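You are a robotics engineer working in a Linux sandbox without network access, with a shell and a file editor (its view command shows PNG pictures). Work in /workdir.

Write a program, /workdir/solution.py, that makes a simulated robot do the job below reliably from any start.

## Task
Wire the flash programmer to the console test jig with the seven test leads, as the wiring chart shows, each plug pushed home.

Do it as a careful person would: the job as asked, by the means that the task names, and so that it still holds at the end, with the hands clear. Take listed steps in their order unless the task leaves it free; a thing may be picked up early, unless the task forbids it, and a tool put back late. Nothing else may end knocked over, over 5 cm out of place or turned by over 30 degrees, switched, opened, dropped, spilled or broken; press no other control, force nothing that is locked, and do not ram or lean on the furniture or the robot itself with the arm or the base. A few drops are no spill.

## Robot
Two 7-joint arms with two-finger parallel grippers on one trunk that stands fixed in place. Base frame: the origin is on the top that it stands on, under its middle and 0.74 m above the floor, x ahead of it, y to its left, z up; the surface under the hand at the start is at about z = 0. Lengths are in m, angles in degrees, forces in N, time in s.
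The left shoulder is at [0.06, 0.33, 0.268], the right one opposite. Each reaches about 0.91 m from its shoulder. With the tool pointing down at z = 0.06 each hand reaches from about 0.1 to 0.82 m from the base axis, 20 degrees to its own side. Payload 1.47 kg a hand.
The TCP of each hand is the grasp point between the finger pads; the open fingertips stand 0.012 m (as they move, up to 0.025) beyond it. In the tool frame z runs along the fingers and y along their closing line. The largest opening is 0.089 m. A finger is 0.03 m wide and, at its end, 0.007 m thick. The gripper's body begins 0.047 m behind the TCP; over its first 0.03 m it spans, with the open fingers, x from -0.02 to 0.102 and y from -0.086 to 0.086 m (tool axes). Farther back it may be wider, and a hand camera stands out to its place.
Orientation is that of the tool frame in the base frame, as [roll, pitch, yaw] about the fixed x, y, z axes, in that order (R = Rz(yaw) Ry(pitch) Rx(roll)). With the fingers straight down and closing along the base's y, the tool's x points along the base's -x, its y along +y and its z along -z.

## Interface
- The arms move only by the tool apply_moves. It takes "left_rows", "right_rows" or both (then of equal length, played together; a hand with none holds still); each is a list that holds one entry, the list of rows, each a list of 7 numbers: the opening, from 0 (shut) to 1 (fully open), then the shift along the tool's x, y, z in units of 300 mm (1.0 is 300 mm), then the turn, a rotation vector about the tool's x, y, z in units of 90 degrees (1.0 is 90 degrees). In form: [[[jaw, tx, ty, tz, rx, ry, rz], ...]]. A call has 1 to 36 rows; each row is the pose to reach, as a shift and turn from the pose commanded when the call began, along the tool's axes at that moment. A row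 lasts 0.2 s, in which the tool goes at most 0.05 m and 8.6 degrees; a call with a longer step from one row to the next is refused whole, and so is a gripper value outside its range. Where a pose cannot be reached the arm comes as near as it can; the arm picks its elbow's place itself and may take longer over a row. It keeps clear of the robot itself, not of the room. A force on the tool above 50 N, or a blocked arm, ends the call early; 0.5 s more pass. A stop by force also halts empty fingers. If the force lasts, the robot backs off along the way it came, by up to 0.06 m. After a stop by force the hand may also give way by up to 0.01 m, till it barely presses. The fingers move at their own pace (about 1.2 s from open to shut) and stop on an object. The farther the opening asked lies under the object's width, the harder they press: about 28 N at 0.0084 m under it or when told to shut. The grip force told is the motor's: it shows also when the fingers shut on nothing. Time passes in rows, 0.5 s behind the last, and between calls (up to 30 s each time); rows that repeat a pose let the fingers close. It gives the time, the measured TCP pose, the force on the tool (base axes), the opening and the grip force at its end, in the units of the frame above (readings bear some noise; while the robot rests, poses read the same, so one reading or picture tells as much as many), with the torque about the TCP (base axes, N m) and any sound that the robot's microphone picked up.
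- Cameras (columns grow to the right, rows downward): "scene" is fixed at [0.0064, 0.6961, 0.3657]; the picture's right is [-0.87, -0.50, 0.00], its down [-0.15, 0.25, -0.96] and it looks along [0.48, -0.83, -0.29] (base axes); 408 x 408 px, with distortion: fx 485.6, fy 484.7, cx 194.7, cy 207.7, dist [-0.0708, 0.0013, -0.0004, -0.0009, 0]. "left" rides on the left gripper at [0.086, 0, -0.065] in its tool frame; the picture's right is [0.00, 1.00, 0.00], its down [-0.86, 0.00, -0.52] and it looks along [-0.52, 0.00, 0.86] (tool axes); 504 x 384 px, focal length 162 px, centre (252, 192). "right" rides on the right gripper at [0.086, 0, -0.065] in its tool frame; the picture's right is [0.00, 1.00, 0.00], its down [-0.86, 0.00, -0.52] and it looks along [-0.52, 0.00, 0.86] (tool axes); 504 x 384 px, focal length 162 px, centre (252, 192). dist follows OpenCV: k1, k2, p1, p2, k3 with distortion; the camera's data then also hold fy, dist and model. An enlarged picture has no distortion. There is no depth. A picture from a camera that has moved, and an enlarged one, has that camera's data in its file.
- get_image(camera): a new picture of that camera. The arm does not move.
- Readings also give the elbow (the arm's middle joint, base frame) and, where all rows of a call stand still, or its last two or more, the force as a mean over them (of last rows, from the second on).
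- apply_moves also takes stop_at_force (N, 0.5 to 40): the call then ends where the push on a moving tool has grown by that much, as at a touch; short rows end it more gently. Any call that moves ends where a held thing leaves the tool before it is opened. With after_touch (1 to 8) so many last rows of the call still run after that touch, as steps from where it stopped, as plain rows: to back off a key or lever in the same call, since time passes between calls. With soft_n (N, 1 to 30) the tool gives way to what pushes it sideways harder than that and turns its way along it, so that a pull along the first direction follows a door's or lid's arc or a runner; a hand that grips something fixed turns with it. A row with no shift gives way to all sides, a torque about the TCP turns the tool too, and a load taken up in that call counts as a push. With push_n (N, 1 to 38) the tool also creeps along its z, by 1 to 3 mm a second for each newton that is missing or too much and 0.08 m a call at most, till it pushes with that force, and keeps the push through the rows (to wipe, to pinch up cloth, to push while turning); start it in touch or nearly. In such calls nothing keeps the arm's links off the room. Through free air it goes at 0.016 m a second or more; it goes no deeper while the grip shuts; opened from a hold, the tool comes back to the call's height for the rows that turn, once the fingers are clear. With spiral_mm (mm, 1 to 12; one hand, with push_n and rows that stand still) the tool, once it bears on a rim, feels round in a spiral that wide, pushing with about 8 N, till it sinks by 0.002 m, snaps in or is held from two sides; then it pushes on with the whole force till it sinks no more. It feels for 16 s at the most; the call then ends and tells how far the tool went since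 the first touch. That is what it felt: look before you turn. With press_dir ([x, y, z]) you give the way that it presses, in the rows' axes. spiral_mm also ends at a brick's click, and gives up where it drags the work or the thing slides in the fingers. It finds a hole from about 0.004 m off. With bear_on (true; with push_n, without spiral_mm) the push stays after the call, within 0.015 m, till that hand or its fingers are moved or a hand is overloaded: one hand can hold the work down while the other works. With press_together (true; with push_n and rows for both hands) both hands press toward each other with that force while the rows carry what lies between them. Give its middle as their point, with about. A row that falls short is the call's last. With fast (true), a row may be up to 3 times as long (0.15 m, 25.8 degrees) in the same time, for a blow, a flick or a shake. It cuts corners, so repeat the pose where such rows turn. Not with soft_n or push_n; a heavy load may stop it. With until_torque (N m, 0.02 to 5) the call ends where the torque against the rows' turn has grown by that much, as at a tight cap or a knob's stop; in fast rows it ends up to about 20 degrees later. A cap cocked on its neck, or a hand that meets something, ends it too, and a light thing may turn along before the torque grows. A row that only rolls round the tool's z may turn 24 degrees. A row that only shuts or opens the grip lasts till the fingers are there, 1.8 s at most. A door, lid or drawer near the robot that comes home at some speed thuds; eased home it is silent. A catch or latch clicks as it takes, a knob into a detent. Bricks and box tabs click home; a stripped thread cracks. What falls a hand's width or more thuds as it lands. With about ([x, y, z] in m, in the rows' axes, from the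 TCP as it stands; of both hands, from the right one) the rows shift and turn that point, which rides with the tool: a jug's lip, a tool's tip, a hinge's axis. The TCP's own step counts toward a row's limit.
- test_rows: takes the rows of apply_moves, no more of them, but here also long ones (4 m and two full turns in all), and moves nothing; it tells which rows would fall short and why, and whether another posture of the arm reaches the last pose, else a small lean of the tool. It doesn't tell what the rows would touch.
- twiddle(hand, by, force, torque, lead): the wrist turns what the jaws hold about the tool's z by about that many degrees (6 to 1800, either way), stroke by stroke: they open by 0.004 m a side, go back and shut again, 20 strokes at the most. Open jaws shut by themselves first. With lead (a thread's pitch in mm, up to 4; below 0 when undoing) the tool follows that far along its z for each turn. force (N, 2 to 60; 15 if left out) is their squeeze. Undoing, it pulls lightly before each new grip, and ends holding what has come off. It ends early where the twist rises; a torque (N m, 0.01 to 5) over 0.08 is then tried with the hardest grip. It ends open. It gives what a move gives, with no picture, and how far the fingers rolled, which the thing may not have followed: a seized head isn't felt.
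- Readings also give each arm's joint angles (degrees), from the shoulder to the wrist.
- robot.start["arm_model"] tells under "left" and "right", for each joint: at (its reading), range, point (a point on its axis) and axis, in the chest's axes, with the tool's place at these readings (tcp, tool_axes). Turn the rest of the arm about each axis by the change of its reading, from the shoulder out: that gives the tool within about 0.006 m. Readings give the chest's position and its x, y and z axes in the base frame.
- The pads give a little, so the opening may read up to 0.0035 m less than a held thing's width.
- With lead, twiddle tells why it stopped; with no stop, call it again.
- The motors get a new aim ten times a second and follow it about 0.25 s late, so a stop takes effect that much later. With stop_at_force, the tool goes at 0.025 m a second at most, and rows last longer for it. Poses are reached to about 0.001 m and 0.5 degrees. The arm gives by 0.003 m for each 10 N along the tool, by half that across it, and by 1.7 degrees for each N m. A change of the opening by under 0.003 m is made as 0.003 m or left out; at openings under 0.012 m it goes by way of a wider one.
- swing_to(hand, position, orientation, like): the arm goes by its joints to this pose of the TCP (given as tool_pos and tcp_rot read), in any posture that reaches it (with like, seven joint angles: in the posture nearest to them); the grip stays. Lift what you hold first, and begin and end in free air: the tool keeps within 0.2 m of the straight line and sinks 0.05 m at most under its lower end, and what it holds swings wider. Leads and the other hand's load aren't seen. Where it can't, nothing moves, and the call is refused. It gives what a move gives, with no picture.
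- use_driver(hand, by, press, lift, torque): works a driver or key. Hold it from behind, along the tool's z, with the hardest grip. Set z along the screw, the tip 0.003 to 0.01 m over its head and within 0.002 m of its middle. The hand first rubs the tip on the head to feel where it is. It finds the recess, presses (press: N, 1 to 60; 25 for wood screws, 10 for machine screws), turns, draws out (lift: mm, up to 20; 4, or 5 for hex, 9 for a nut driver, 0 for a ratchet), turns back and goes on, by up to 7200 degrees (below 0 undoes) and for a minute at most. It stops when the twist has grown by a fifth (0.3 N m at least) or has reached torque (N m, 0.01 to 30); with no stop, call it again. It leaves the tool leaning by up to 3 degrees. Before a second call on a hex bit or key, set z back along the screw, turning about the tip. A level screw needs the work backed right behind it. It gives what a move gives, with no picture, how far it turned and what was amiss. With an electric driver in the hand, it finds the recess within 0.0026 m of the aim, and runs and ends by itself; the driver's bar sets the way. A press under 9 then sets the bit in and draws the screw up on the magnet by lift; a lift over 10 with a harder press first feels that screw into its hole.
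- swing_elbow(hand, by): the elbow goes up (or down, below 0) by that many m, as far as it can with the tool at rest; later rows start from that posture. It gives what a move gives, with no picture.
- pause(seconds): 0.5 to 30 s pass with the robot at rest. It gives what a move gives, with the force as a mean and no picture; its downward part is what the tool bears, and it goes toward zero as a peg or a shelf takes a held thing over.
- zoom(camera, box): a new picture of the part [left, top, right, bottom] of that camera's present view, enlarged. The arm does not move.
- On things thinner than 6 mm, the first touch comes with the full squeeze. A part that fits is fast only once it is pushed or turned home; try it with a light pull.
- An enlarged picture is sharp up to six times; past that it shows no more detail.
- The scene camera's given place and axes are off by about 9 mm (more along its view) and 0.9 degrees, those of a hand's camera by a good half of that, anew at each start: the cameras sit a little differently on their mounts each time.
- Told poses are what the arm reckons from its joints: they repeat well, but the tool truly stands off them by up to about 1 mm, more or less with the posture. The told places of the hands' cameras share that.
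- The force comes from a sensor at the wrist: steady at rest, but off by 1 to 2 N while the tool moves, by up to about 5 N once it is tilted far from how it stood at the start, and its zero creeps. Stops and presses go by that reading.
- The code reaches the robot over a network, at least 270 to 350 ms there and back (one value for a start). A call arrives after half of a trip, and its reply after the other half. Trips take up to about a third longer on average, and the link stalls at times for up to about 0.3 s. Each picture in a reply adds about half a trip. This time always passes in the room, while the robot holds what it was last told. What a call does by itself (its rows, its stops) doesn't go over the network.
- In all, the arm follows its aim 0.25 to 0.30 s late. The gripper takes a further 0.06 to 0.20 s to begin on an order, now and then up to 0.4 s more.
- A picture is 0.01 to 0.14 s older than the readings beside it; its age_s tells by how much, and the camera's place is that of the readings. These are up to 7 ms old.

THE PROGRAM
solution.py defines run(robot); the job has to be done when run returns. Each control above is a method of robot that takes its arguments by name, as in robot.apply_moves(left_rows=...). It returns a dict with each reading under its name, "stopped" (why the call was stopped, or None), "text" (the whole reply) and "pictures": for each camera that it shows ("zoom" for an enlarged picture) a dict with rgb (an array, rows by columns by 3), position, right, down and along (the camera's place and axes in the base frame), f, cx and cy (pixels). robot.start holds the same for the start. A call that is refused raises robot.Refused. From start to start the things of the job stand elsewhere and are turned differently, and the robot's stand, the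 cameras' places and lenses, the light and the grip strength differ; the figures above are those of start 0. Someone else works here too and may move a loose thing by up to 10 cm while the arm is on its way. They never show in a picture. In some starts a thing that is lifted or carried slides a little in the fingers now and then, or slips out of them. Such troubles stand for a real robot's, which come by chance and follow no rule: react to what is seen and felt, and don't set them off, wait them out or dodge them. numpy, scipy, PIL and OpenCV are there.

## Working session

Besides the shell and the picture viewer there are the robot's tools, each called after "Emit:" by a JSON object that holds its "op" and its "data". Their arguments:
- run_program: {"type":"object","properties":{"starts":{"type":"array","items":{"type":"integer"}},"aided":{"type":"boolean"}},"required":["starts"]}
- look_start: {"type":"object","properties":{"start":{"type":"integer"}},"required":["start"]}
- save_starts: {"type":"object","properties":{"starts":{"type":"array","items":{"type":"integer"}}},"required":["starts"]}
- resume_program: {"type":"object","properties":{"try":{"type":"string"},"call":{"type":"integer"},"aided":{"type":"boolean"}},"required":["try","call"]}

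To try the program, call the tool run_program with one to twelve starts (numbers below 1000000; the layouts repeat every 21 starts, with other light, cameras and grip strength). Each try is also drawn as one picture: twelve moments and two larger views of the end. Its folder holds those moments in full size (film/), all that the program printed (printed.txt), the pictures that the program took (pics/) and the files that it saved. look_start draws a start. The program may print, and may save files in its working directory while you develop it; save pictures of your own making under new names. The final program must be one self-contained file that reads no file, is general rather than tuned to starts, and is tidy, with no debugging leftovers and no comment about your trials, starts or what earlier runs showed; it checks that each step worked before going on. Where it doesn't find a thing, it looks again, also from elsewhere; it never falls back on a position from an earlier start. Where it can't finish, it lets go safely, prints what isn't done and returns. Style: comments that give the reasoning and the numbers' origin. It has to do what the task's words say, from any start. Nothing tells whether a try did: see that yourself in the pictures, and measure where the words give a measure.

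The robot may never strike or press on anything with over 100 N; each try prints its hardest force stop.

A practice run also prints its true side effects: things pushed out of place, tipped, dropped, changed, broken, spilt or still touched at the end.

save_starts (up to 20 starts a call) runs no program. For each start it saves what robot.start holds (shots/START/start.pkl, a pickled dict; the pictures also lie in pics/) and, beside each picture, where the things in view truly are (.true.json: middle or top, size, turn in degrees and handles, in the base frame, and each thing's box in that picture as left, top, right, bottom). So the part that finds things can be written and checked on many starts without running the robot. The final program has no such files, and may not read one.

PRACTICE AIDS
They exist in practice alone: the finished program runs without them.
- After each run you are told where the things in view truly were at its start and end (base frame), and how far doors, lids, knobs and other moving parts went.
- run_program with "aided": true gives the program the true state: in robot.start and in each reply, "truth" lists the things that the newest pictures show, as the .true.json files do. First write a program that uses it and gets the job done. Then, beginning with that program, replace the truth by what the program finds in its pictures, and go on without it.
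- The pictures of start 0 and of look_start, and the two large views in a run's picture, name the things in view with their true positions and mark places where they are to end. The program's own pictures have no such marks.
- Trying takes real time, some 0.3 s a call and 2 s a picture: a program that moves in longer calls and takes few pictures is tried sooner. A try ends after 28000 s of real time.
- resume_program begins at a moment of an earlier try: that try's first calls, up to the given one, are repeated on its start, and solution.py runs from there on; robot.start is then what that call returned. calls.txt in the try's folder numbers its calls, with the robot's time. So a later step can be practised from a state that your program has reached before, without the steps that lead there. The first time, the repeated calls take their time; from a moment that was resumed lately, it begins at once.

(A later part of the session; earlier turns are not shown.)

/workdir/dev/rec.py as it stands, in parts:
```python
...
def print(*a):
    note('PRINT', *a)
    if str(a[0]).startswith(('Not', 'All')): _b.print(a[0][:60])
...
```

```bash
cd /workdir && python -m dev.sv 019_start117 8 12 21 26 && grep -n "SURVEY 9 \|SURVEY 12 " runs/019_start117/log.txt; awk '/SURVEY 9 /,/SURVEY 12 /' runs/019_start117/log.txt | grep -v "cand\|plan" | cut -c1-230
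```

```text
396:SURVEY 9 h 4
495:SURVEY 12 h 4
SURVEY 9 h 4
NOGRASP black [ 0.3288 -0.405   0.0055] crowded
NOGRASP black [0.326  0.0429 0.0055] failed
seen
STEP draw right [ 0.3213 -0.3336  0.0055] [np.float64(-87.00000000000004), array([ 0.35  , -0.22  ,  0.0055]), np.float64(-15.471469496300813), 'black']
  #154 apply r t=377.4 real=836 cpu 2.9 [0.3218, -0.3414, 0.0946] [-179.8, -0.2, 93.2] F [0.1, -0.1, 0.4] w 0.0140 el -0.3179 j [3, 41, -98] 
  #155 pic 44 right [168, 100, 336, 228] cpu 0.0
cable 0.8625 [ 0.3213 -0.3336  0.0055] -87.0000
  #156 apply r t=381.9 real=842 cpu 0.0 [0.3225, -0.3359, 0.0287] [179.6, 0.2, 92.8] F [-0.5, -0.2, 2.2] w 0.0140 el -0.3250 j [2, 21, -95] ['stopped in row 15 (right hand): the force on the tool changed by as much as was asked; t
  #157 apply r t=384.0 real=849 cpu 0.0 [0.3224, -0.3359, 0.0289] [179.6, 0.2, 92.8] F [-0.47, -0.05, 0.8] w 0.0004 el -0.3250 j [2, 21, -95] 
PRINT Trying again: the right fingers shut to 0.4 mm
  #158 apply r t=387.2 real=857 cpu 0.0 [0.3215, -0.3358, 0.1401] [179.4, 0.3, 92.8] F [0.1, 0.2, 0.3] w 0.0184 el -0.3182 j [2, 52, -96] 
  #159 swing r t=389.6 real=860 cpu 0.0 [0.3768, -0.237, 0.2928] [179.9, -15.6, -179.9] F [0.1, 0.0, 0.2] w 0.0184 el -0.3409 j [3, 90, -166] 
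  #160 pic 45 left [88, 0, 416, 250] cpu 0.0
  #161 pic 46 right [88, 0, 416, 250] cpu 0.0
follow programmer 0.9227 [0. 0. 0.]
follow jig 0.7310 [ 0.0002 -0.      0.    ]
SURVEY 10 h 4
NOGRASP black [ 0.3296 -0.404   0.0055] crowded
NOGRASP black [0.326  0.0429 0.0055] failed
seen
STEP draw right [ 0.3233 -0.3505  0.0055] [np.float64(-85.49897121121634), array([ 0.34  , -0.23  ,  0.0055]), np.float64(-11.576438244759913), 'black']
  #162 apply r t=396.9 real=871 cpu 2.8 [0.3238, -0.3587, 0.0953] [-179.9, -0.1, 94.2] F [0.2, 0.0, 0.1] w 0.0137 el -0.3169 j [1, 41, -101] 
  #163 pic 47 right [168, 100, 336, 228] cpu 0.0
cable 0.8352 [ 0.3228 -0.3505  0.0055] -85.4990
  #164 apply r t=401.3 real=878 cpu 0.0 [0.3232, -0.3532, 0.0361] [179.6, 0.3, 94.7] F [0.0, 0.4, 1.6] w 0.0137 el -0.3260 j [1, 23, -100] ['stopped in row 15 (right hand): the force on the tool changed by as much as was asked; th
PRINT Trying again: the right hand met something on its way down
  #165 apply r t=403.9 real=881 cpu 0.0 [0.3244, -0.3526, 0.1405] [179.3, 0.3, 94.7] F [0.2, 0.3, 0.5] w 0.0184 el -0.3170 j [0, 52, -100] 
  #166 swing r t=406.3 real=883 cpu 0.0 [0.3776, -0.237, 0.293] [-179.9, -15.5, 180.0] F [0.1, -0.1, -0.3] w 0.0184 el -0.3411 j [3, 90, -166] 
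  #167 pic 48 left [88, 0, 416, 250] cpu 0.0
  #168 pic 49 right [88, 0, 416, 250] cpu 0.0
follow programmer 0.9232 [0. 0. 0.]
follow jig 0.7355 [ 0.0008 -0.0001  0.5   ]
SURVEY 11 h 4
NOGRASP black [ 0.3296 -0.404   0.0055] crowded
NOGRASP black [0.326  0.0429 0.0055] failed
seen
STEP draw right [ 0.3208 -0.3146  0.0055] [np.float64(-80.9999999999999), array([ 0.35  , -0.21  ,  0.0055]), np.float64(-21.524030042756408), 'black']
  #169 apply r t=413.6 real=894 cpu 3.0 [0.321, -0.3223, 0.0944] [-179.7, -0.3, 98.7] F [0.0, 0.0, 0.4] w 0.0137 el -0.3209 j [4, 41, -100] 
  #170 pic 50 right [168, 100, 336, 228] cpu 0.0
cable 0.8267 [ 0.3198 -0.3148  0.0055] -81.0000
  #171 apply r t=418.1 real=901 cpu 0.0 [0.321, -0.3169, 0.0283] [179.9, 0.0, 99.2] F [0.4, -0.3, 2.2] w 0.0131 el -0.3240 j [4, 21, -99] ['stopped in row 15 (right hand): the force on the tool changed by as much as was asked; the
  #172 apply r t=420.0 real=907 cpu 0.0 [0.32, -0.3171, 0.0283] [179.9, 0.0, 99.2] F [0.03, -0.18, 1.22] w 0.0000 el -0.3240 j [4, 21, -99] 
PRINT Trying again: the right fingers shut to 0.0 mm
  #173 apply r t=423.0 real=915 cpu 0.0 [0.319, -0.3167, 0.1398] [179.7, 0.1, 99.2] F [-0.1, -0.3, -0.3] w 0.0187 el -0.3250 j [3, 52, -99] 
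  #174 swing r t=425.4 real=917 cpu 0.0 [0.3774, -0.2369, 0.2924] [-179.8, -15.5, 179.7] F [0.1, 0.2, 0.2] w 0.0187 el -0.3412 j [3, 90, -166] 
  #175 pic 51 left [88, 0, 416, 250] cpu 0.0
  #176 pic 52 right [88, 0, 416, 250] cpu 0.0
follow programmer 0.9228 [-0.  0.  0.]
follow jig 0.7413 [-0.0001  0.0001  0.    ]
SURVEY 12 h 4
```

View /workdir/view/sv.png

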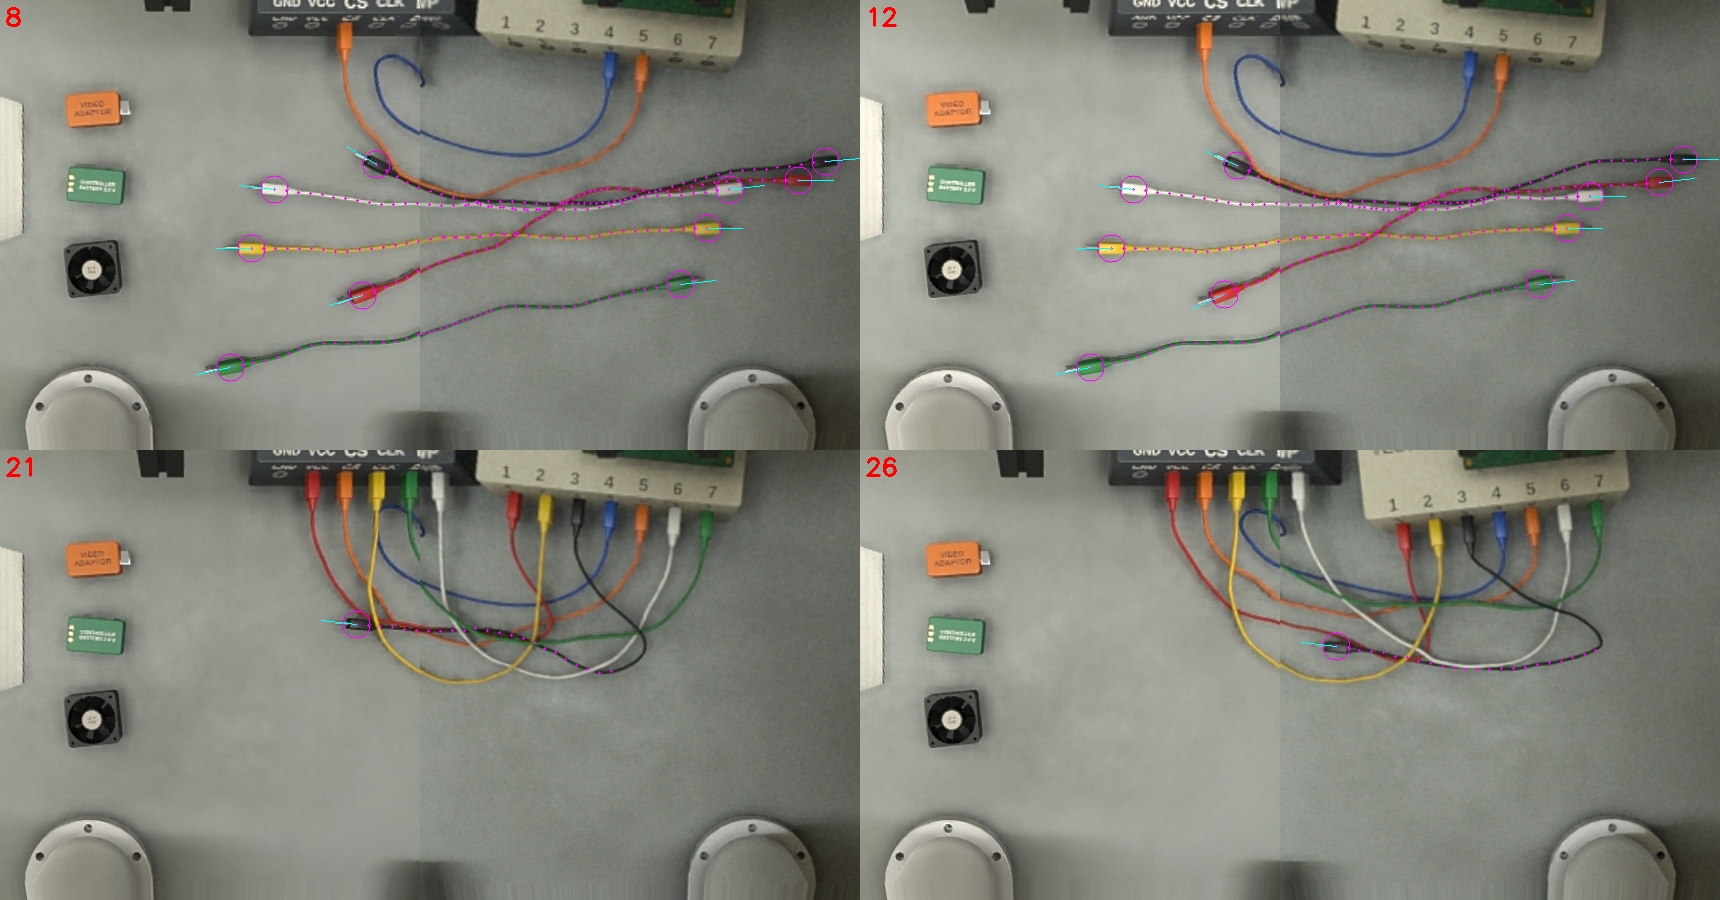

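```bash
cd /workdir && awk '/SURVEY 14 /,/SURVEY 15 /' runs/019_start132/log.txt | grep -v "cand\|plan" | cut -c1-260; python -m dev.sv 019_start132 13 14 15 19; cat dev/pv.py
```

```text
SURVEY 14 h 8
STEP connect right [ 0.2439 -0.1117  0.0055] [Grasp(middle=array([ 0.2439, -0.1117,  0.0055]), yaw=np.float64(288.0), roll=0, bold=False), 'yellow']
  #244 apply r t=634.1 real=1437 cpu 2.2 [0.245, -0.1194, 0.0953] [-179.9, 0.1, 107.8] F [0.2, -0.2, 0.0] w 0.0190 el -0.3360 j [22, 42, -75] 
  #245 pic 63 right [168, 100, 336, 228] cpu 0.0
hover [(np.float32(0.92789924), array([ 0.2447, -0.1164,  0.0055]), np.float64(288.0))]
fit [ 0.2439 -0.115   0.0055] 287.0455
  #246 apply r t=638.9 real=1447 cpu 0.1 [0.2423, -0.1075, 0.0303] [-179.9, 0.1, 107.3] F [0.6, -0.2, 0.2] w 0.0190 el -0.3000 j [16, 23, -68] 
  #247 apply r t=641.9 real=1461 cpu 0.0 [0.2427, -0.1072, 0.0268] [180.0, 0.1, 107.3] F [-1.22, -1.11, 10.02] w 0.0109 el -0.2981 j [15, 22, -67] 
press -0.0007 0.0109 [-1.22 -1.11 10.02]
  #248 apply r t=643.8 real=1470 cpu 0.0 [0.2428, -0.107, 0.0267] [179.9, 0.2, 107.3] F [-0.97, -1.18, 10.03] w 0.0109 el -0.2981 j [15, 22, -67] 
  #249 apply r t=645.2 real=1479 cpu 0.0 [0.2432, -0.1069, 0.0325] [-180.0, 0.1, 107.3] F [0.1, -0.1, -0.3] w 0.0109 el -0.3010 j [16, 24, -68] 
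  #250 apply r t=652.5 real=1526 cpu 0.0 [0.3267, -0.0622, 0.0866] [-179.9, -0.4, 171.9] F [0.3, -2.0, -0.8] w 0.0112 el -0.2981 j [3, 37, -129] ['stopped in row 15 (right hand): the force on the tool changed by as much as was asked; the commanded pose now ']
PRINT Trying again: the lead in the right hand did not come along
put down [ 0.23   -0.16    0.0055] -75.0000 1.9643
  #251 apply r t=660.8 real=1576 cpu 0.0 [0.228, -0.1525, 0.0419] [179.5, -0.1, 105.2] F [0.7, 0.4, -0.3] w 0.0109 el -0.3310 j [27, 28, -76] 
  #252 apply r t=662.3 real=1586 cpu 0.0 [0.2283, -0.1523, 0.0295] [179.5, -0.1, 105.2] F [0.5, 0.0, 0.6] w 0.0109 el -0.3209 j [26, 24, -76] 
  #253 apply r t=665.6 real=1605 cpu 0.0 [0.2293, -0.1524, 0.1385] [179.3, -0.3, 105.3] F [6.5, 1.0, -6.9] w 0.0201 el -0.3739 j [22, 57, -77] 
  #254 swing r t=668.4 real=1629 cpu 0.0 [0.3775, -0.2378, 0.2928] [179.9, -15.5, 179.9] F [0.2, 0.2, 0.0] w 0.0190 el -0.3429 j [3, 90, -166] 
  #255 pic 64 left [88, 0, 416, 250] cpu 0.0
  #256 pic 65 right [88, 0, 416, 250] cpu 0.0
follow programmer 0.1867 [ 0.0026 -0.0077 -1.    ]
MOVED? programmer 0.9341 [-0.0111 -0.0411 12.    ]
follow jig 0.2694 [0.0045 0.009  3.    ]
MOVED? jig 0.8391 [ -0.0182   0.0137 -12.    ]
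SURVEY 15 h 8
from dev.h import *
# usage: run:call[,call..]  shows the pictures taken at or just after these calls
ims=[]
for a in sys.argv[1:]:
    r,cs=a.split(':'); run=os.path.basename(glob.glob(f'runs/{r.replace("_","_start")}')[0])
    pics=[(int(l.split()[0][1:]),int(l.split()[2]),l) for l in open(f'runs/{run}/log.txt') if ' pic ' in l]
    for c in cs.split(','):
        kind={'h':HOVER_VIEW,'s':SOCKET_VIEW,'v':SURVEY_VIEW}.get(c[-1]); c=int(c.rstrip('hsv'))
        n,k,l=[p for p in pics if p[0]>=c and (kind is None or str(list(kind)) in p[2])][0]
        im=P(run,k)['rgb'][::-1,::-1]; im=cv2.resize(im,(420,320),interpolation=cv2.INTER_AREA)
        cv2.putText(im,f'{r} #{n}',(5,18),0,0.6,(255,0,255),2); ims.append(im)
while len(ims)%4 and len(ims)>4: ims.append(ims[0]*0)
cv2.imwrite('view/a.png',np.vstack([np.hstack(ims[i:i+4]) for i in range(0,len(ims),4)])[...,::-1])
```

View /workdir/view/sv.png

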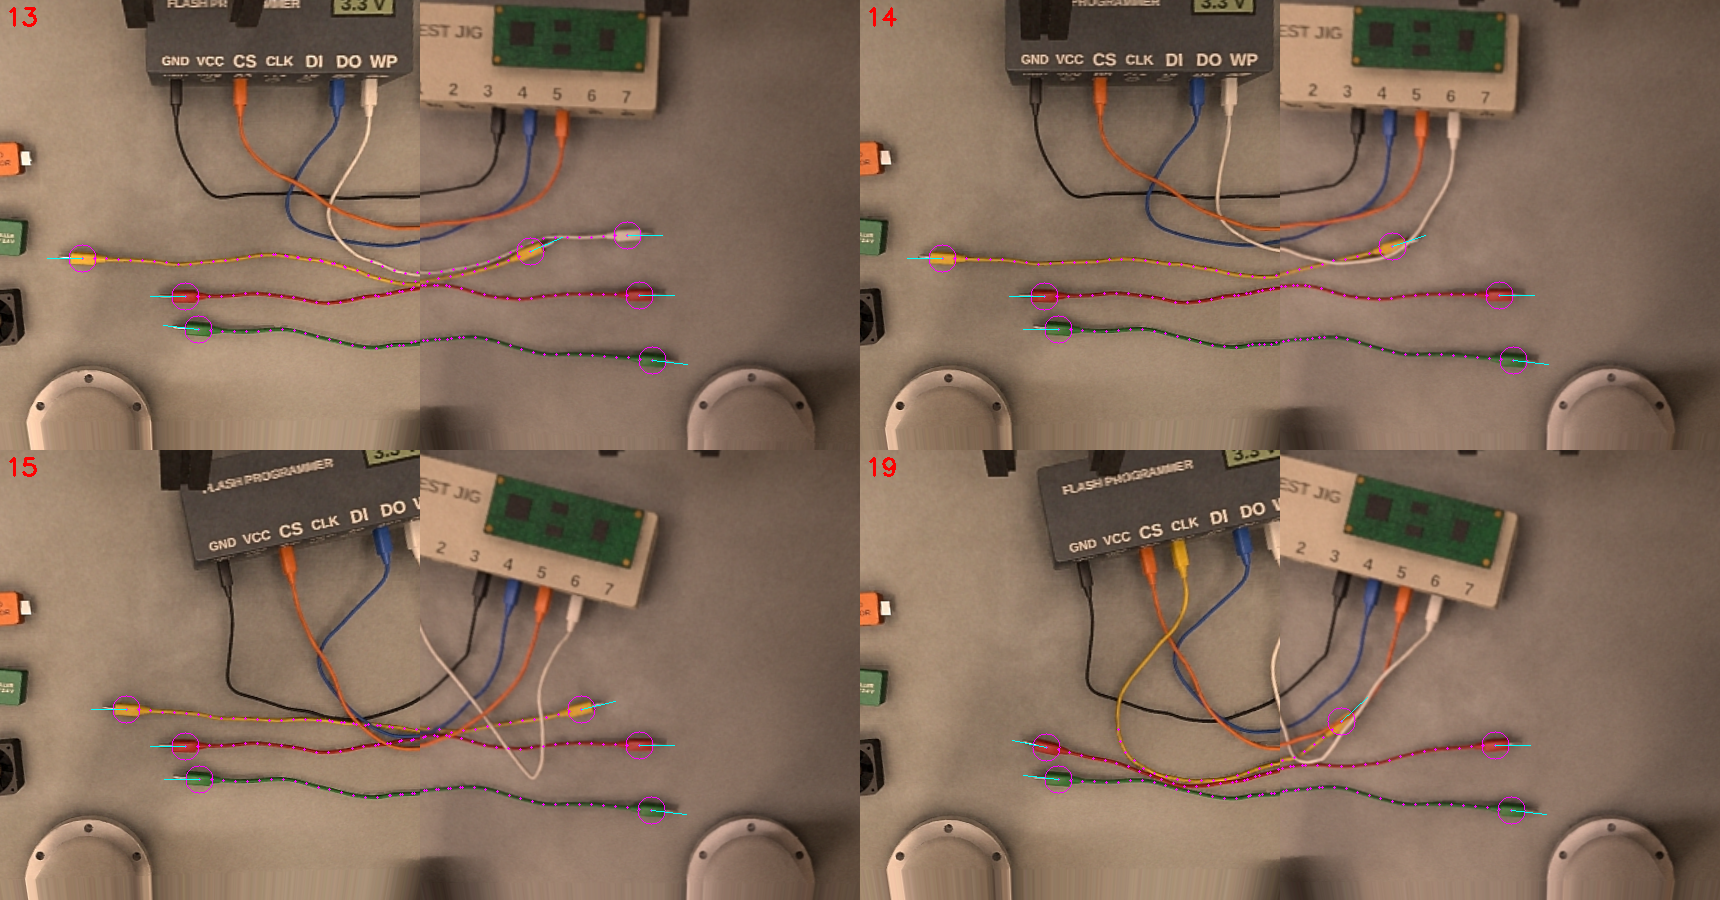

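```bash
cd /workdir && sed -n 1,3p runs/019_start132/calls.txt | cut -c1-200; grep -n "66[025]\.[368]" runs/019_start132/calls.txt | cut -c1-160; ls dev; for r in runs/01[89]_*; do python - "$r" <<'E'
import sys,re
r=sys.argv[1]
for l in open(r+'/log.txt'):
    m=re.match(r'\s+#(\d+) (apply|swing) (\w) t=\S+ real=\d+ cpu \S+ \[([^\]]*)\] \[([^\]]*)\] F \[([^\]]*)\] w (\S+)',l)
    if m:
        p=[float(x) for x in m[4].split(',')];F=[float(x) for x in m[6].split(',')];rot=[float(x) for x in m[5].split(',')]
        if p[2]>0.075 and abs(abs(rot[0])-180)<12 and abs(rot[1])<17 and sum(f*f for f in F)**.5>1.6: print(r[5:],m[1],m[2],m[3],p,F,m[7],'STOP' if 'stopped' in l else '')
E
done
```

```text
1 2.0 s swing_to
2 4.4 s swing_to
3 7.2 s apply_moves
251:251 660.8 s apply_moves
252:252 662.3 s apply_moves
253:253 665.6 s apply_moves
base.py
c1.py
c2.py
cam.py
e1.py
e10.py
e11.py
e12.py
e13.py
e14.py
e15.py
e16.py
e17.py
e18.py
e19.py
e2.py
e20.py
e21.py
e3.py
e4.py
e5.py
e6.py
e7.py
e8.py
e9.py
fl.py
h.py
kin.py
mont.py
mv.py
pv.py
rec.py
sub.py
sv.py
t1.py
t2.py
t3.py
t4.py
tr.py
v.py
x1.py
018_start106 230 swing l [0.2916, 0.24, 0.1291] [1.2, -1.2, -0.7] 0.0000 
018_start106 231 apply l [0.2207, 0.1929, 0.0946] [1.2, -1.1, -0.6] 0.0188 
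018_start106 235 apply l [0.4095, 0.0639, 0.0864] [1.4, -0.5, -0.9] 0.0112 
018_start106 245 apply l [0.4342, 0.0646, 0.1402] [1.2, -1.1, -0.7] 0.0188 
018_start106 246 apply l [0.3774, 0.2371, 0.1403] [1.3, -1.0, -0.8] 0.0188 
018_start106 266 apply l [0.3727, 0.2345, 0.2807] [0.8, -1.0, -1.1] 0.0000 
018_start106 277 apply l [0.4099, 0.1249, 0.0869] [0.9, -0.9, -1.4] 0.0112 
018_start106 287 apply l [0.435, 0.1257, 0.1411] [0.8, -0.9, -1.4] 0.0188 
018_start106 290 apply l [0.5248, 0.1547, 0.1343] [1.2, -1.1, -0.9] 0.0000 
018_start106 292 apply l [0.4555, 0.1548, 0.1093] [1.1, -1.4, -1.0] 0.0000 
018_start106 294 apply l [0.4553, 0.155, 0.1404] [0.7, -1.1, -1.4] 0.0000 
018_start106 295 swing l [0.3775, 0.2374, 0.2929] [1.0, -1.0, -1.1] 0.0000 
018_start108 266 apply r [0.3431, -0.123, 0.0868] [-0.4, 6.7, -1.1] 0.0115 
018_start108 359 swing l [0.3772, 0.2381, 0.293] [-1.6, 0.1, -0.2] 0.0189 
018_start108 386 apply l [0.1034, 0.0765, 0.0944] [-1.6, 0.2, -0.3] 0.0189 
018_start108 390 apply l [0.3587, 0.0762, 0.0861] [-1.8, 0.5, -0.7] 0.0115 
018_start108 400 apply l [0.3843, 0.0749, 0.1402] [-1.5, 0.3, -0.7] 0.0192 
018_start108 401 apply l [0.3772, 0.2361, 0.141] [-1.6, 0.4, -0.8] 0.0192 
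018_start108 403 swing l [0.3773, 0.2367, 0.2924] [-1.8, 0.4, -0.9] 0.0192 
018_start108 405 apply l [0.4744, 0.1084, 0.1348] [-1.9, 0.2, -0.5] 0.0000 
018_start108 407 apply l [0.404, 0.1043, 0.1097] [-1.7, 0.2, -0.8] 0.0000 
018_start108 409 apply l [0.4033, 0.1042, 0.1409] [-1.8, 0.2, -0.5] 0.0000 
018_start108 410 swing l [0.3775, 0.2371, 0.2927] [-1.9, 0.4, -0.6] 0.0000 
018_start108 418 apply l [0.3774, 0.2369, 0.2925] [-1.69, 0.2, -0.67] 0.0189 
018_start108 419 apply l [0.3577, 0.076, 0.0877] [-1.6, 0.5, -0.8] 0.0189 
018_start108 432 apply r [0.3732, -0.2349, 0.2795] [-0.7, 0.9, -1.3] 0.0000 
018_start108 435 apply l [0.2672, 0.092, 0.1402] [-1.6, 0.0, -0.8] 0.0189 
018_start108 436 swing l [0.3772, 0.2376, 0.2933] [-1.7, 0.4, -0.9] 0.0189 
018_start108 438 apply l [0.4742, 0.1053, 0.1354] [-1.8, 0.3, -0.6] 0.0000 
018_start108 440 apply l [0.4043, 0.1061, 0.1089] [-1.6, 0.1, -0.9] 0.0000 
018_start108 442 apply l [0.4043, 0.1057, 0.1408] [-1.6, 0.3, -0.7] 0.0000 
018_start108 453 apply l [0.2735, 0.1113, 0.0946] [-1.5, 0.3, -0.7] 0.0189 
018_start108 457 apply l [0.359, 0.0769, 0.0867] [-1.8, 0.3, -1.1] 0.0112 
018_start108 473 apply l [0.3876, 0.0755, 0.1408] [-2.0, 0.1, -0.7] 0.0189 
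018_start108 474 swing l [0.3776, 0.2376, 0.2927] [-2.0, 0.3, -0.8] 0.0189 
018_start108 476 apply l [0.4731, 0.106, 0.1345] [-1.9, -0.3, -0.6] 0.0000 
018_start108 478 apply l [0.4054, 0.1066, 0.1093] [-1.9, 0.3, -0.7] 0.0000 
018_start108 480 apply l [0.4053, 0.1066, 0.1409] [-1.7, 0.2, -1.0] 0.0000 
018_start108 481 swing l [0.3778, 0.2382, 0.2933] [-1.7, 0.0, -1.1] 0.0000 
018_start108 489 apply l [0.3777, 0.2377, 0.293] [-1.74, 0.11, -0.93] 0.0189 
018_start108 490 apply l [0.3584, 0.0767, 0.0866] [-1.6, 0.1, -0.9] 0.0189 
018_start108 506 apply l [0.2082, 0.0928, 0.1385] [-1.5, 0.3, -0.9] 0.0192 
018_start108 513 apply l [0.4052, 0.1059, 0.1404] [-1.6, 0.2, -1.0] 0.0000 
018_start108 514 swing l [0.3774, 0.2374, 0.2927] [-1.4, 0.3, -1.2] 0.0000 
018_start108 520 apply r [0.3883, -0.1538, 0.1401] [-0.1, 1.5, -1.5] 0.0000 
018_start108 521 swing r [0.3775, -0.2368, 0.2932] [-0.2, 1.0, -1.8] 0.0000 
018_start108 524 apply l [0.2121, 0.1078, 0.096] [-1.7, 0.4, -1.2] 0.0189 
018_start108 528 apply l [0.359, 0.0778, 0.0869] [-1.5, 0.5, -1.0] 0.0112 
018_start108 542 apply r [0.3737, -0.2344, 0.2806] [-0.5, 0.9, -1.3] 0.0000 
018_start108 544 swing l [0.3775, 0.2372, 0.2931] [-1.4, 0.3, -1.0] 0.0189 
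018_start108 546 apply l [0.4751, 0.1049, 0.1346] [-1.4, 0.6, -1.2] 0.0000 
018_start108 548 apply l [0.4062, 0.1077, 0.11] [-1.5, 0.4, -0.9] 0.0000 
018_start108 550 apply l [0.4062, 0.1072, 0.1399] [-1.3, 0.4, -1.4] 0.0000 
018_start108 551 swing l [0.3772, 0.2377, 0.2925] [-1.4, 0.5, -1.3] 0.0000 
018_start108 553 apply r [0.4567, -0.1516, 0.134] [-0.5, 1.1, -1.3] 0.0000 
018_start108 557 apply r [0.3888, -0.155, 0.1406] [-0.5, 0.9, -1.3] 0.0000 
018_start108 558 swing r [0.3778, -0.2371, 0.293] [-0.5, 0.9, -1.5] 0.0000 
018_start108 561 apply r [0.3735, -0.0221, 0.2889] [-0.6, 0.8, -1.5] 0.0000 
018_start108 563 swing r [0.3777, -0.2359, 0.2927] [-0.4, 0.6, -1.5] 0.0000 
018_start108 564 apply r [0.2996, -0.0235, 0.2205] [-0.3, 0.7, -1.6] 0.0000 
018_start108 566 swing r [0.377, -0.2365, 0.293] [-0.5, 0.6, -1.7] 0.0000 
018_start108 572 apply l [0.2556, -0.0413, 0.1338] [10.9, 3.0, -13.9] 0.0195 
018_start108 573 swing l [0.377, 0.2375, 0.2927] [-1.5, 0.2, -1.4] 0.0189 
018_start108 576 apply l [0.3274, 0.0411, 0.0961] [-1.9, 0.2, -1.1] 0.0141 
018_start108 581 apply l [0.3177, 0.0417, 0.1403] [-1.6, 0.2, -0.7] 0.0189 
018_start108 582 swing l [0.3777, 0.2381, 0.2933] [-1.7, 0.0, -1.0] 0.0189 
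018_start108 585 apply l [0.3146, 0.032, 0.0941] [-1.7, 0.0, -0.9] 0.0136 
018_start108 590 apply l [0.2981, 0.0383, 0.1403] [-1.7, 0.1, -1.0] 0.0192 
018_start108 591 swing l [0.3775, 0.2379, 0.2932] [-1.3, 0.0, -1.2] 0.0192 
018_start108 594 apply l [0.3265, 0.0473, 0.0954] [-1.6, 0.4, -1.4] 0.0141 
018_start108 599 apply l [0.3181, 0.0481, 0.1406] [-1.6, 0.3, -0.7] 0.0189 
018_start108 600 swing l [0.3776, 0.2377, 0.293] [-1.3, 0.2, -1.1] 0.0189 
018_start108 603 apply l [0.3268, 0.048, 0.0947] [-1.3, -0.2, -1.2] 0.0141 
018_start108 608 apply l [0.3174, 0.0483, 0.1401] [-1.3, 0.0, -1.3] 0.0189 
018_start108 609 swing l [0.3777, 0.2378, 0.2931] [-1.3, 0.3, -1.1] 0.0189 
018_start108 612 apply r [0.3755, -0.0256, 0.2891] [-0.4, 0.8, -2.2] 0.0000 
018_start108 614 swing r [0.3777, -0.2352, 0.2932] [-0.5, 0.7, -1.6] 0.0000 
018_start108 615 apply l [0.3431, 0.0767, 0.0944] [-1.3, 0.5, -1.2] 0.0141 
018_start108 620 apply l [0.3402, 0.0649, 0.1409] [-1.2, 0.1, -1.5] 0.0189 
018_start108 621 swing l [0.3769, 0.2371, 0.2925] [-1.4, 0.3, -1.5] 0.0189 
018_start108 624 apply r [0.3749, -0.0259, 0.29] [-0.3, 0.9, -1.9] 0.0000 
018_start108 626 swing r [0.3775, -0.2356, 0.2927] [-0.5, 1.0, -1.8] 0.0000 
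018_start108 627 apply l [0.3312, 0.0635, 0.0958] [-1.2, 0.2, -1.2] 0.0136 
018_start108 631 apply l [0.3308, 0.0572, 0.1406] [-1.1, 0.2, -1.5] 0.0189 
018_start108 632 swing l [0.3775, 0.238, 0.2925] [-1.3, 0.2, -1.6] 0.0189 
018_start108 635 apply r [0.3742, -0.0269, 0.2911] [-0.9, 0.3, -1.9] 0.0000 
018_start108 637 swing r [0.3774, -0.2383, 0.2927] [-0.6, 0.9, -1.7] 0.0000 
018_start108 638 apply l [0.2939, -0.0009, 0.0947] [-1.2, 0.4, -1.3] 0.0136 
018_start108 644 swing l [0.3777, 0.2379, 0.2934] [-1.2, 0.4, -1.5] 0.0189 
018_start108 647 apply r [0.3742, -0.0228, 0.2886] [0.0, 0.7, -1.9] 0.0000 
018_start108 649 swing r [0.377, -0.2384, 0.2936] [-0.6, 1.5, -1.5] 0.0000 
018_start108 655 apply l [0.3142, 0.0346, 0.1394] [-0.8, 0.2, -1.5] 0.0189 
018_start108 656 swing l [0.3772, 0.238, 0.293] [-1.2, 0.3, -1.4] 0.0189 
018_start108 659 apply r [0.3751, -0.0232, 0.2895] [-0.4, 0.9, -1.5] 0.0000 
018_start108 661 swing r [0.3772, -0.2362, 0.2932] [-0.3, 0.9, -1.6] 0.0000 
018_start108 662 apply r [0.3002, -0.0251, 0.2201] [-0.5, 0.9, -1.5] 0.0000 
018_start108 664 swing r [0.3769, -0.2363, 0.293] [-0.3, 0.9, -1.6] 0.0000 
018_start108 665 apply r [0.3997, -0.0248, 0.1798] [-0.2, 1.0, -1.4] 0.0000 
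018_start108 667 swing r [0.3773, -0.2375, 0.2935] [-0.4, 0.8, -1.4] 0.0000 
018_start109 617 swing r [0.378, -0.2365, 0.293] [1.6, 0.1, 0.4] 0.0187 
018_start112 92 apply r [0.2748, 0.0462, 0.1377] [8.9, -0.3, -5.7] 0.0197 
018_start112 606 swing l [0.3774, 0.2375, 0.2924] [-0.3, 0.9, -1.3] 0.0190 
018_start112 645 apply l [0.4482, 0.1593, 0.1398] [0.7, 1.0, -1.2] 0.0000 
018_start112 661 apply l [0.2364, -0.0439, 0.1387] [6.1, 1.6, -4.6] 0.0201 
018_start113 225 apply r [0.2302, 0.0288, 0.1396] [3.2, 1.2, -2.1] 0.0192 
018_start114 216 apply l [0.2711, -0.012, 0.1368] [11.3, 4.4, -7.0] 0.0188 
018_start114 319 swing l [0.3769, 0.2365, 0.2926] [0.3, -0.9, 1.6] 0.0188 
018_start114 337 apply l [0.3739, 0.236, 0.2823] [0.5, -0.9, 1.6] 0.0000 
018_start114 357 apply l [0.3727, 0.2358, 0.2797] [0.3, -0.3, 1.7] 0.0000 
018_start114 384 swing l [0.3772, 0.2368, 0.2926] [0.7, -1.5, 1.0] 0.0000 
018_start115 338 swing r [0.3772, -0.2368, 0.2934] [-1.6, -0.8, 0.1] 0.0000 
018_start116 114 apply l [0.409, 0.097, 0.0841] [-0.9, 6.7, -1.3] 0.0112 
018_start116 214 apply l [0.2951, 0.342, 0.0958] [0.4, -1.1, 1.1] 0.0189 
018_start116 229 swing l [0.378, 0.2371, 0.293] [0.4, -1.1, 1.1] 0.0189 
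018_start116 330 swing l [0.3774, 0.2377, 0.2931] [0.5, -1.5, 0.5] 0.0189 
018_start116 392 swing l [0.3772, 0.2366, 0.2927] [0.5, -1.6, 0.1] 0.0000 
018_start116 395 swing l [0.3781, 0.2378, 0.2931] [0.1, -2.0, 0.3] 0.0000 
019_start117 371 apply r [0.3004, -0.239, 0.139] [4.0, 4.8, -4.0] 0.0193 
019_start117 407 apply r [0.33, -0.3025, 0.1381] [2.0, 6.3, -5.8] 0.0200 
019_start117 437 apply r [0.2511, -0.3187, 0.1396] [5.3, 6.1, -3.1] 0.0196 
019_start118 334 apply r [0.2316, -0.2078, 0.1397] [5.3, 3.0, -4.0] 0.0192 
019_start121 300 apply l [0.4109, 0.1245, 0.0874] [1.3, -0.8, -0.5] 0.0112 
019_start121 331 apply l [0.3735, 0.2361, 0.2806] [1.7, -0.9, -0.1] 0.0000 
019_start121 335 apply l [0.5258, 0.1539, 0.1351] [1.8, -0.9, 0.0] 0.0000 
019_start121 337 apply l [0.4555, 0.1547, 0.1098] [1.4, -1.1, -0.4] 0.0000 
019_start121 339 apply l [0.456, 0.1544, 0.1404] [1.9, -1.0, 0.0] 0.0000 
019_start121 340 swing l [0.3778, 0.2378, 0.2926] [1.4, -0.9, -0.7] 0.0000 
019_start122 370 apply l [0.5258, 0.1545, 0.1352] [0.7, -1.0, 1.2] 0.0000 
019_start123 244 apply r [0.4018, -0.288, 0.1407] [0.0, -1.6, -0.5] 0.0189 
019_start123 245 apply r [0.3774, -0.2376, 0.1391] [0.1, -1.7, -0.4] 0.0189 
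019_start123 265 apply r [0.3745, -0.2353, 0.2806] [0.1, -1.6, -0.1] 0.0000 
019_start123 292 swing r [0.2918, -0.2403, 0.1294] [0.2, -1.7, 0.5] 0.0000 
019_start123 293 apply r [0.1756, -0.2174, 0.0948] [0.1, -1.9, 0.3] 0.0189 
019_start123 299 apply r [0.3865, -0.1061, 0.087] [0.2, -1.8, 0.2] 0.0112 
019_start123 309 apply r [0.4101, -0.1077, 0.1408] [0.3, -1.9, -0.2] 0.0192 
019_start123 310 apply r [0.378, -0.2367, 0.1399] [0.4, -1.8, 0.2] 0.0192 
019_start123 312 swing r [0.377, -0.2368, 0.2933] [0.2, -2.1, 0.1] 0.0192 
019_start123 343 apply r [0.3737, -0.2353, 0.2798] [0.7, -2.2, -0.4] 0.0000 
019_start123 365 apply r [0.3732, -0.2354, 0.2797] [0.7, -2.3, -0.4] 0.0000 
019_start123 378 apply r [0.4977, -0.2033, 0.1357] [0.4, -2.2, -0.4] 0.0000 
019_start123 380 apply r [0.4259, -0.1983, 0.1099] [0.5, -2.1, -0.1] 0.0000 
019_start123 382 apply r [0.4258, -0.1983, 0.141] [0.3, -2.1, -0.4] 0.0000 
019_start123 383 swing r [0.3775, -0.2375, 0.2927] [0.5, -2.0, -0.2] 0.0000 
019_start124 349 swing l [0.3774, 0.2374, 0.2929] [1.1, -1.0, 0.8] 0.0192 
019_start124 351 apply l [0.525, 0.1543, 0.1343] [1.0, -1.0, 0.9] 0.0000 
019_start132 250 apply r [0.3267, -0.0622, 0.0866] [0.3, -2.0, -0.8] 0.0112 STOP
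019_start132 253 apply r [0.2293, -0.1524, 0.1385] [6.5, 1.0, -6.9] 0.0201 
019_start132 504 apply l [0.3908, 0.0205, 0.0793] [-1.3, 0.3, 2.2] 0.0187 STOP
```

```bash
cd /workdir && cat dev/e21.py | head -40; cat dev/x1.py | head -30; ls runs | tr '\n' ' '; for a in "019_start117 371" "019_start117 407" "019_start117 437" "019_start118 334" "018_start112 92" "018_start114 216" "018_start113 225"; do set -- $a; echo == $a; grep -B9 -A1 "^  #$2 " runs/$1/log.txt | grep -v "cand\|plan\| pic " | sed 's/real=[0-9]* cpu [0-9.]* //; s/el .* j /j /' | cut -c1-150; done
```

```text
from dev.h import *
from dev.e8 import hand
from scipy.spatial import cKDTree
j=Job(Fake); HB=np.vstack(hand(0.0)); PL=np.vstack(hand(0.012))
for hp,pose in (('left',(0.455,0.055,0)),('left',(0.40,0.055,0)),('right',(0.39,-0.043,-7)),('right',(0.44,-0.09,-5)),('right',(0.38,-0.16,9))):
  for idx in ((6,5,4,3,0) if hp=='left' else (0,1,2,3,6)):
    arm=j.arms[OTHER[hp]]; box=Box('x',pose); T=cKDTree(grip_point(box,idx,DEEP_GRIP,0.014)+PL@tool_down(box.yaw).T)
    inboard = -arm.side * box.rightward
    beside = (box.socket(idx) - box.socket(3)) @ inboard + 0.085
    axes = tool_down(box.yaw + arm.side * 71, -52)
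    touch = (at_height(box.pose, BOX_TOP) + np.clip(beside, 0.05, 0.1) * inboard + np.interp(beside, [0.11, 0.15], [0.032, 0.06]) * box.inward)
    spot = touch - axes @ [-0.016, 0, FINGERTIP] + 0.004 * UP
    p0,a0=arm.pose_at(PARKED); p1=spot + 0.085 * inboard + 0.04 * UP; turn=Rotation.from_matrix(axes@a0.T).as_rotvec()
    d=[T.query((p0+t*(p1-p0)+HB@(Rotation.from_rotvec(t*turn).as_matrix()@a0).T)[::3])[0].min() for t in np.linspace(0,1,7)]
    e=[T.query((p1+t*(spot-p1)+HB@axes.T)[::3])[0].min() for t in (0.33,0.66,1)]
    print(hp,pose,idx,np.round(np.r_[d,e]*1000))

def run(robot):
    job = Job(robot)
    def st(n, arm): note(n, arm.hand, arm.position, np.round(arm.joints), np.round(arm.forward(arm.joints)[2][3], 2), arm.stopped)
    for arm in job.arms.values(): job.park(arm)
    for arm in job.arms.values():
        S = np.array([1, arm.side, 1])
        def swing(q):
            q = np.array(q, float); p, a, _, _ = arm.forward(q)
            arm.take_readings(robot.swing_to(hand=arm.hand, position=p.tolist(), orientation=Rotation.from_matrix(a).as_euler('xyz', degrees=True).tolist(), like=q.tolist())); st('swing', arm)
        def go(p, yaw, roll=0):
            arm.move(Leg(np.array(p) * S, tool_down(arm.side * yaw, 0, arm.side * roll), 0.019, step=0.03, rest=2)); st(f'go {p} {yaw} {roll}', arm)
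        mid = [0, -15, 12, 140, -85, 0, -70]
        swing(mid)
        swing([-45, -14, 58, 142, -163, -45, 40])
        go((0.27, 0.27, 0.095), 90)
        for b in (-20, 0, 30, 60, 80):
            out = []
            for r in (0.17, 0.15, 0.135, 0.12, 0.105):
                p = arm.shoulder + r * heading(-arm.side * b)
                rows = [np.r_[0.21, (at_height(p, z) - arm.position) @ arm.axes / 0.3, 0, 0, 0].tolist() for z in (0.095, 0.026)]
                t = robot.test_rows(**{arm.hand + '_rows': [rows]})['text']
                note('T', b, r, repr(t[:200]))
        go((0.22, 0.33, 0.095), 90); go((0.22, 0.33, 0.045), 90); go((0.22, 0.33, 0.09), 90)
        go((0.15, 0.19, 0.095), 100); go((0.15, 0.19, 0.045), 100); go((0.15, 0.19, 0.09), 100)
        go((0.42, 0.0, 0.09), 0); go((0.42, 0.0, 0.052), 0); go((0.42, 0.0, 0.09), 0)
        go((0.38, 0.3, 0.09), -8); go((0.38, 0.3, 0.052), -8); go((0.38, 0.3, 0.14), -8)
        swing(mid); job.park(arm); st('park', arm)
003_start0 004_start0 005_start0 006_start0 007_start0 007_start21 007_start42 008_start0 009_start1 009_start10 009_start12 009_start14 009_start16 009_start19 009_start20 009_start3 009_start6 009_start7 009_start8 009_start9 010_start0 010_start1 010_start14 010_start2 010_start3 010_start4 010_start5 010_start9 011_start0 011_start10 011_start12 011_start14 011_start2 011_start3 012_start0 012_start10 012_start12 012_start14 012_start2 012_start3 013_start0 014_start1 014_start12 015_start0 015_start1 015_start12 015_start3 015_start8 015_start9 016_start1 017_start2 017_start3 017_start8 017_start9 018_start105 018_start106 018_start107 018_start108 018_start109 018_start110 018_start111 018_start112 018_start113 018_start114 018_start115 018_start116 019_start117 019_start118 019_start119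 019_start120 019_start121 019_start122 019_start123 019_start124 019_start125 019_start129 019_start132 019_start135 == 019_start117 371
seen
STEP draw right [ 0.2697 -0.1965  0.0055] [np.float64(104.22000784692499), array([ 0.3   , -0.24  ,  0.0055]), np.float64(-16.938562178749976), 'black
  #366 apply r t=970.2 [0.2713, -0.2054, 0.0952] [-179.5, 0.4, 104.6] F [0.1, 0.6, 0.2] w 0.0140 j [17, 45, -86] 
cable 0.8110 [ 0.2702 -0.1964  0.0055] 287.2200
  #368 apply r t=975.2 [0.2719, -0.1968, 0.0282] [179.6, -0.2, 106.9] F [-0.5, 0.1, 2.7] w 0.0140 j [18, 22, -87] ['stopped in row 16 (right hand): th
  #369 apply r t=977.3 [0.2721, -0.1968, 0.0283] [179.6, -0.2, 106.9] F [0.95, 0.24, 0.95] w 0.0029 j [18, 22, -87] 
  #370 apply r t=981.1 [0.2999, -0.2399, 0.0348] [-180.0, -0.1, 90.3] F [0.2, 0.7, 0.0] w 0.0029 j [15, 24, -80] 
  #371 apply r t=984.2 [0.3004, -0.239, 0.139] [179.6, -0.4, 90.5] F [4.0, 4.8, -4.0] w 0.0193 j [14, 54, -81] 
  #372 swing r t=986.9 [0.3776, -0.2368, 0.2931] [-179.9, -15.6, 179.8] F [0.3, 0.8, 0.0] w 0.0187 j [3, 90, -166] 
== 019_start117 407
seen
STEP draw right [ 0.3204 -0.2867  0.0055] [np.float64(147.00000000000003), array([ 0.34  , -0.33  ,  0.0055]), np.float64(-44.22488303095787), 'black'
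  #402 apply r t=1057.6 [0.327, -0.2904, 0.0946] [179.9, -0.2, 147.1] F [0.3, 0.6, 0.2] w 0.0140 j [0, 40, -138] 
cable 0.8471 [ 0.3218 -0.2846  0.0055] 324.0000
  #404 apply r t=1062.1 [0.3247, -0.2859, 0.0255] [-179.9, 0.3, 143.8] F [0.1, -0.2, 2.2] w 0.0140 j [0, 20, -134] 
  #405 apply r t=1064.1 [0.3244, -0.2859, 0.0253] [-179.9, 0.3, 143.8] F [0.29, 0.22, 0.06] w 0.0020 j [0, 20, -134] 
  #406 apply r t=1066.7 [0.331, -0.3044, 0.0404] [179.9, 0.2, 125.6] F [0.8, 1.8, -0.2] w 0.0020 j [0, 25, -120] ['stopped in row 6 (right hand): the 
PRINT Trying again: the lead in the right hand did not come along
  #407 apply r t=1069.6 [0.33, -0.3025, 0.1381] [-179.9, 0.1, 126.1] F [2.0, 6.3, -5.8] w 0.0200 j [0, 51, -120] 
  #408 swing r t=1071.6 [0.3771, -0.2371, 0.2933] [-179.9, -15.4, 179.8] F [0.7, 0.4, 0.0] w 0.0187 j [3, 90, -166] 
== 019_start117 437
STEP draw right [ 0.2843 -0.2992  0.0055] [np.float64(97.49897121121664), array([ 0.25  , -0.32  ,  0.0055]), np.float64(-17.675976367079784), 'black'
  #430 swing r t=1123.8 [0.5404, -0.1531, 0.2889] [152.6, 49.6, 155.3] F [0.2, 0.4, 0.2] w 0.0187 j [-86, -1, -69] 
  #431 swing r t=1127.0 [0.2919, -0.2399, 0.129] [178.5, 1.0, 140.4] F [0.2, 0.7, -0.2] w 0.0187 j [-162, -45, 39] 
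  #432 apply r t=1129.3 [0.2851, -0.3073, 0.0954] [179.8, -0.2, 97.7] F [0.4, 0.6, -0.1] w 0.0137 j [-160, -40, 63] 
cable 0.8684 [ 0.2833 -0.2993  0.0055] 277.4990
  #434 apply r t=1133.9 [0.2836, -0.3008, 0.0253] [-179.8, 0.4, 97.2] F [0.4, 0.9, 1.0] w 0.0137 j [-143, -29, 46] 
  #435 apply r t=1136.0 [0.2836, -0.3009, 0.0253] [-179.8, 0.3, 97.2] F [0.33, 0.62, 0.15] w 0.0029 j [-143, -29, 46] 
  #436 apply r t=1139.5 [0.2504, -0.3203, 0.0351] [179.9, -0.1, 79.9] F [1.1, 1.2, 0.0] w 0.0029 j [-148, -28, 62] 
  #437 apply r t=1142.2 [0.2511, -0.3187, 0.1396] [179.6, -0.4, 80.3] F [5.3, 6.1, -3.1] w 0.0196 j [-150, -54, 60] 
  #438 apply r t=1143.8 [0.3771, -0.2395, 0.1384] [-179.9, 0.1, 79.8] F [0.8, 0.6, -0.5] w 0.0187 j [-143, -57, 77] 
== 019_start118 334
STEP draw right [ 0.2136 -0.1667  0.0055] [np.float64(102.0), array([ 0.23  , -0.21  ,  0.0055]), np.float64(-25.972227624010458), 'yellow']
  #327 swing r t=845.7 [0.54, -0.1532, 0.2886] [152.7, 49.7, 155.2] F [0.7, 0.0, -1.2] w 0.0185 j [-86, 0, -69] 
  #328 swing r t=848.8 [0.2916, -0.2402, 0.1286] [178.4, 1.0, 140.4] F [0.6, 0.2, 0.0] w 0.0185 j [-162, -45, 39] 
  #329 apply r t=853.5 [0.2121, -0.159, 0.0957] [-180.0, 0.0, -78.1] F [1.0, 0.4, 0.0] w 0.0137 j [-172, -38, -63] 
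cable 0.7708 [ 0.2141 -0.1666  0.0055] 102.0000
  #331 apply r t=858.2 [0.2139, -0.1652, 0.0253] [179.9, -0.1, -78.1] F [0.5, 0.4, 0.0] w 0.0137 j [-152, -27, -89] 
  #332 apply r t=860.2 [0.2139, -0.165, 0.0253] [179.9, -0.1, -78.1] F [0.89, 0.49, 0.07] w 0.0030 j [-152, -27, -89] 
  #333 apply r t=864.1 [0.2302, -0.2093, 0.0348] [-179.8, 0.3, -103.6] F [3.0, 1.7, 0.6] w 0.0022 j [-150, -28, -79] 
  #334 apply r t=867.1 [0.2316, -0.2078, 0.1397] [-179.4, 0.8, -103.2] F [5.3, 3.0, -4.0] w 0.0192 j [-150, -52, -82] 
  #335 apply r t=868.8 [0.3757, -0.2381, 0.1386] [179.9, 0.2, -103.4] F [1.0, 0.8, -0.4] w 0.0185 j [-154, -53, -88] 
== 018_start112 92
seen
STEP draw right [0.378  0.0066 0.0055] [np.float64(-68.99999999999991), array([0.24  , 0.06  , 0.0055]), np.float64(39.942948580165876), 'orange']
  #87 apply r t=189.7 [0.3809, -0.0006, 0.0947] [-179.9, 0.1, 111.2] F [-0.8, 0.0, 0.5] w 0.0139 j [-6, 42, -61] 
cable 0.8597 [0.3784 0.0068 0.0055] -66.0000
  #89 apply r t=194.1 [0.3793, 0.005, 0.0256] [-179.9, 0.0, 113.9] F [-0.9, -0.1, 1.0] w 0.0139 j [-13, 32, -58] 
  #90 apply r t=196.1 [0.3791, 0.0048, 0.0254] [-179.9, 0.0, 113.9] F [-0.69, -0.26, 0.54] w 0.0027 j [-13, 32, -58] 
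  #91 apply r t=202.7 [0.271, 0.0483, 0.0414] [179.8, 0.2, 145.3] F [0.6, -0.4, 0.4] w 0.0020 j [-15, 32, -73] ['stopped in row 19 (right hand): the f
PRINT Trying again: the orange lead did not come along
  #92 apply r t=205.5 [0.2748, 0.0462, 0.1377] [179.5, 0.7, 145.1] F [8.9, -0.3, -5.7] w 0.0197 j [-1, 46, -84] 
  #93 swing r t=208.0 [0.3769, -0.2374, 0.2927] [179.9, -15.4, 179.6] F [-0.3, 0.3, 0.2] w 0.0187 j [3, 90, -166] 
== 018_start114 216
seen
STEP draw left [0.2863 0.0246 0.0055] [np.float64(84.00000000000007), array([ 0.24  , -0.07  ,  0.0055]), np.float64(-24.353480395781133), 'orange']
  #211 apply l t=510.4 [0.2866, 0.0327, 0.0952] [179.8, -0.1, -96.1] F [0.2, 0.0, 0.2] w 0.0136 j [7, 38, -48] 
cable 0.8729 [0.2878 0.0244 0.0055] 87.0000
  #213 apply l t=515.1 [0.2881, 0.0267, 0.0252] [-179.8, 0.1, -93.1] F [-0.5, 0.9, 3.5] w 0.0136 j [-13, 25, -30] 
  #214 apply l t=517.2 [0.2872, 0.0264, 0.0247] [-179.9, 0.0, -93.1] F [-0.57, 0.28, 2.79] w 0.0028 j [-13, 25, -30] 
  #215 apply l t=521.0 [0.2677, -0.0156, 0.0404] [-180.0, 0.3, -105.0] F [1.2, 1.0, 0.3] w 0.0028 j [-14, 30, -35] ['stopped in row 11 (left hand): th
PRINT Trying again: the orange lead did not come along
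  #216 apply l t=523.9 [0.2711, -0.012, 0.1368] [-179.6, 0.5, -105.3] F [11.3, 4.4, -7.0] w 0.0188 j [6, 46, -51] 
  #217 swing l t=527.2 [0.3772, 0.2371, 0.2925] [-179.9, -15.5, -179.8] F [0.5, -0.3, 0.8] w 0.0188 j [3, 90, -166] 
== 018_start113 225
seen
STEP draw right [ 0.244  -0.0123  0.0055] [np.float64(-97.50102878878344), array([0.23  , 0.03  , 0.0055]), np.float64(18.691042868341583), 'black']
  #220 apply r t=550.6 [0.2439, -0.0199, 0.0944] [179.8, 0.0, 82.6] F [0.5, 0.2, -0.1] w 0.0140 j [14, 38, -33] 
cable 0.8592 [ 0.2445 -0.0123  0.0055] -97.5010
  #222 apply r t=555.4 [0.2438, -0.014, 0.0254] [-179.8, -0.2, 82.6] F [0.4, 0.2, 0.1] w 0.0140 j [-15, 24, -12] ['stopped in row 15 (right hand): the
  #223 apply r t=557.3 [0.2438, -0.0141, 0.0253] [-179.8, -0.2, 82.6] F [0.43, 0.08, -0.05] w 0.0021 j [-15, 24, -12] 
  #224 apply r t=561.2 [0.2294, 0.0294, 0.0351] [179.9, 0.0, 101.2] F [0.5, -0.1, -0.3] w 0.0021 j [-21, 29, -21] 
  #225 apply r t=564.1 [0.2302, 0.0288, 0.1396] [179.7, -0.2, 101.0] F [3.2, 1.2, -2.1] w 0.0192 j [14, 47, -47] 
  #226 swing r t=567.6 [0.3774, -0.2376, 0.2926] [179.7, -15.5, 179.8] F [0.5, 0.3, -0.1] w 0.0192 j [3, 90, -166] 
```

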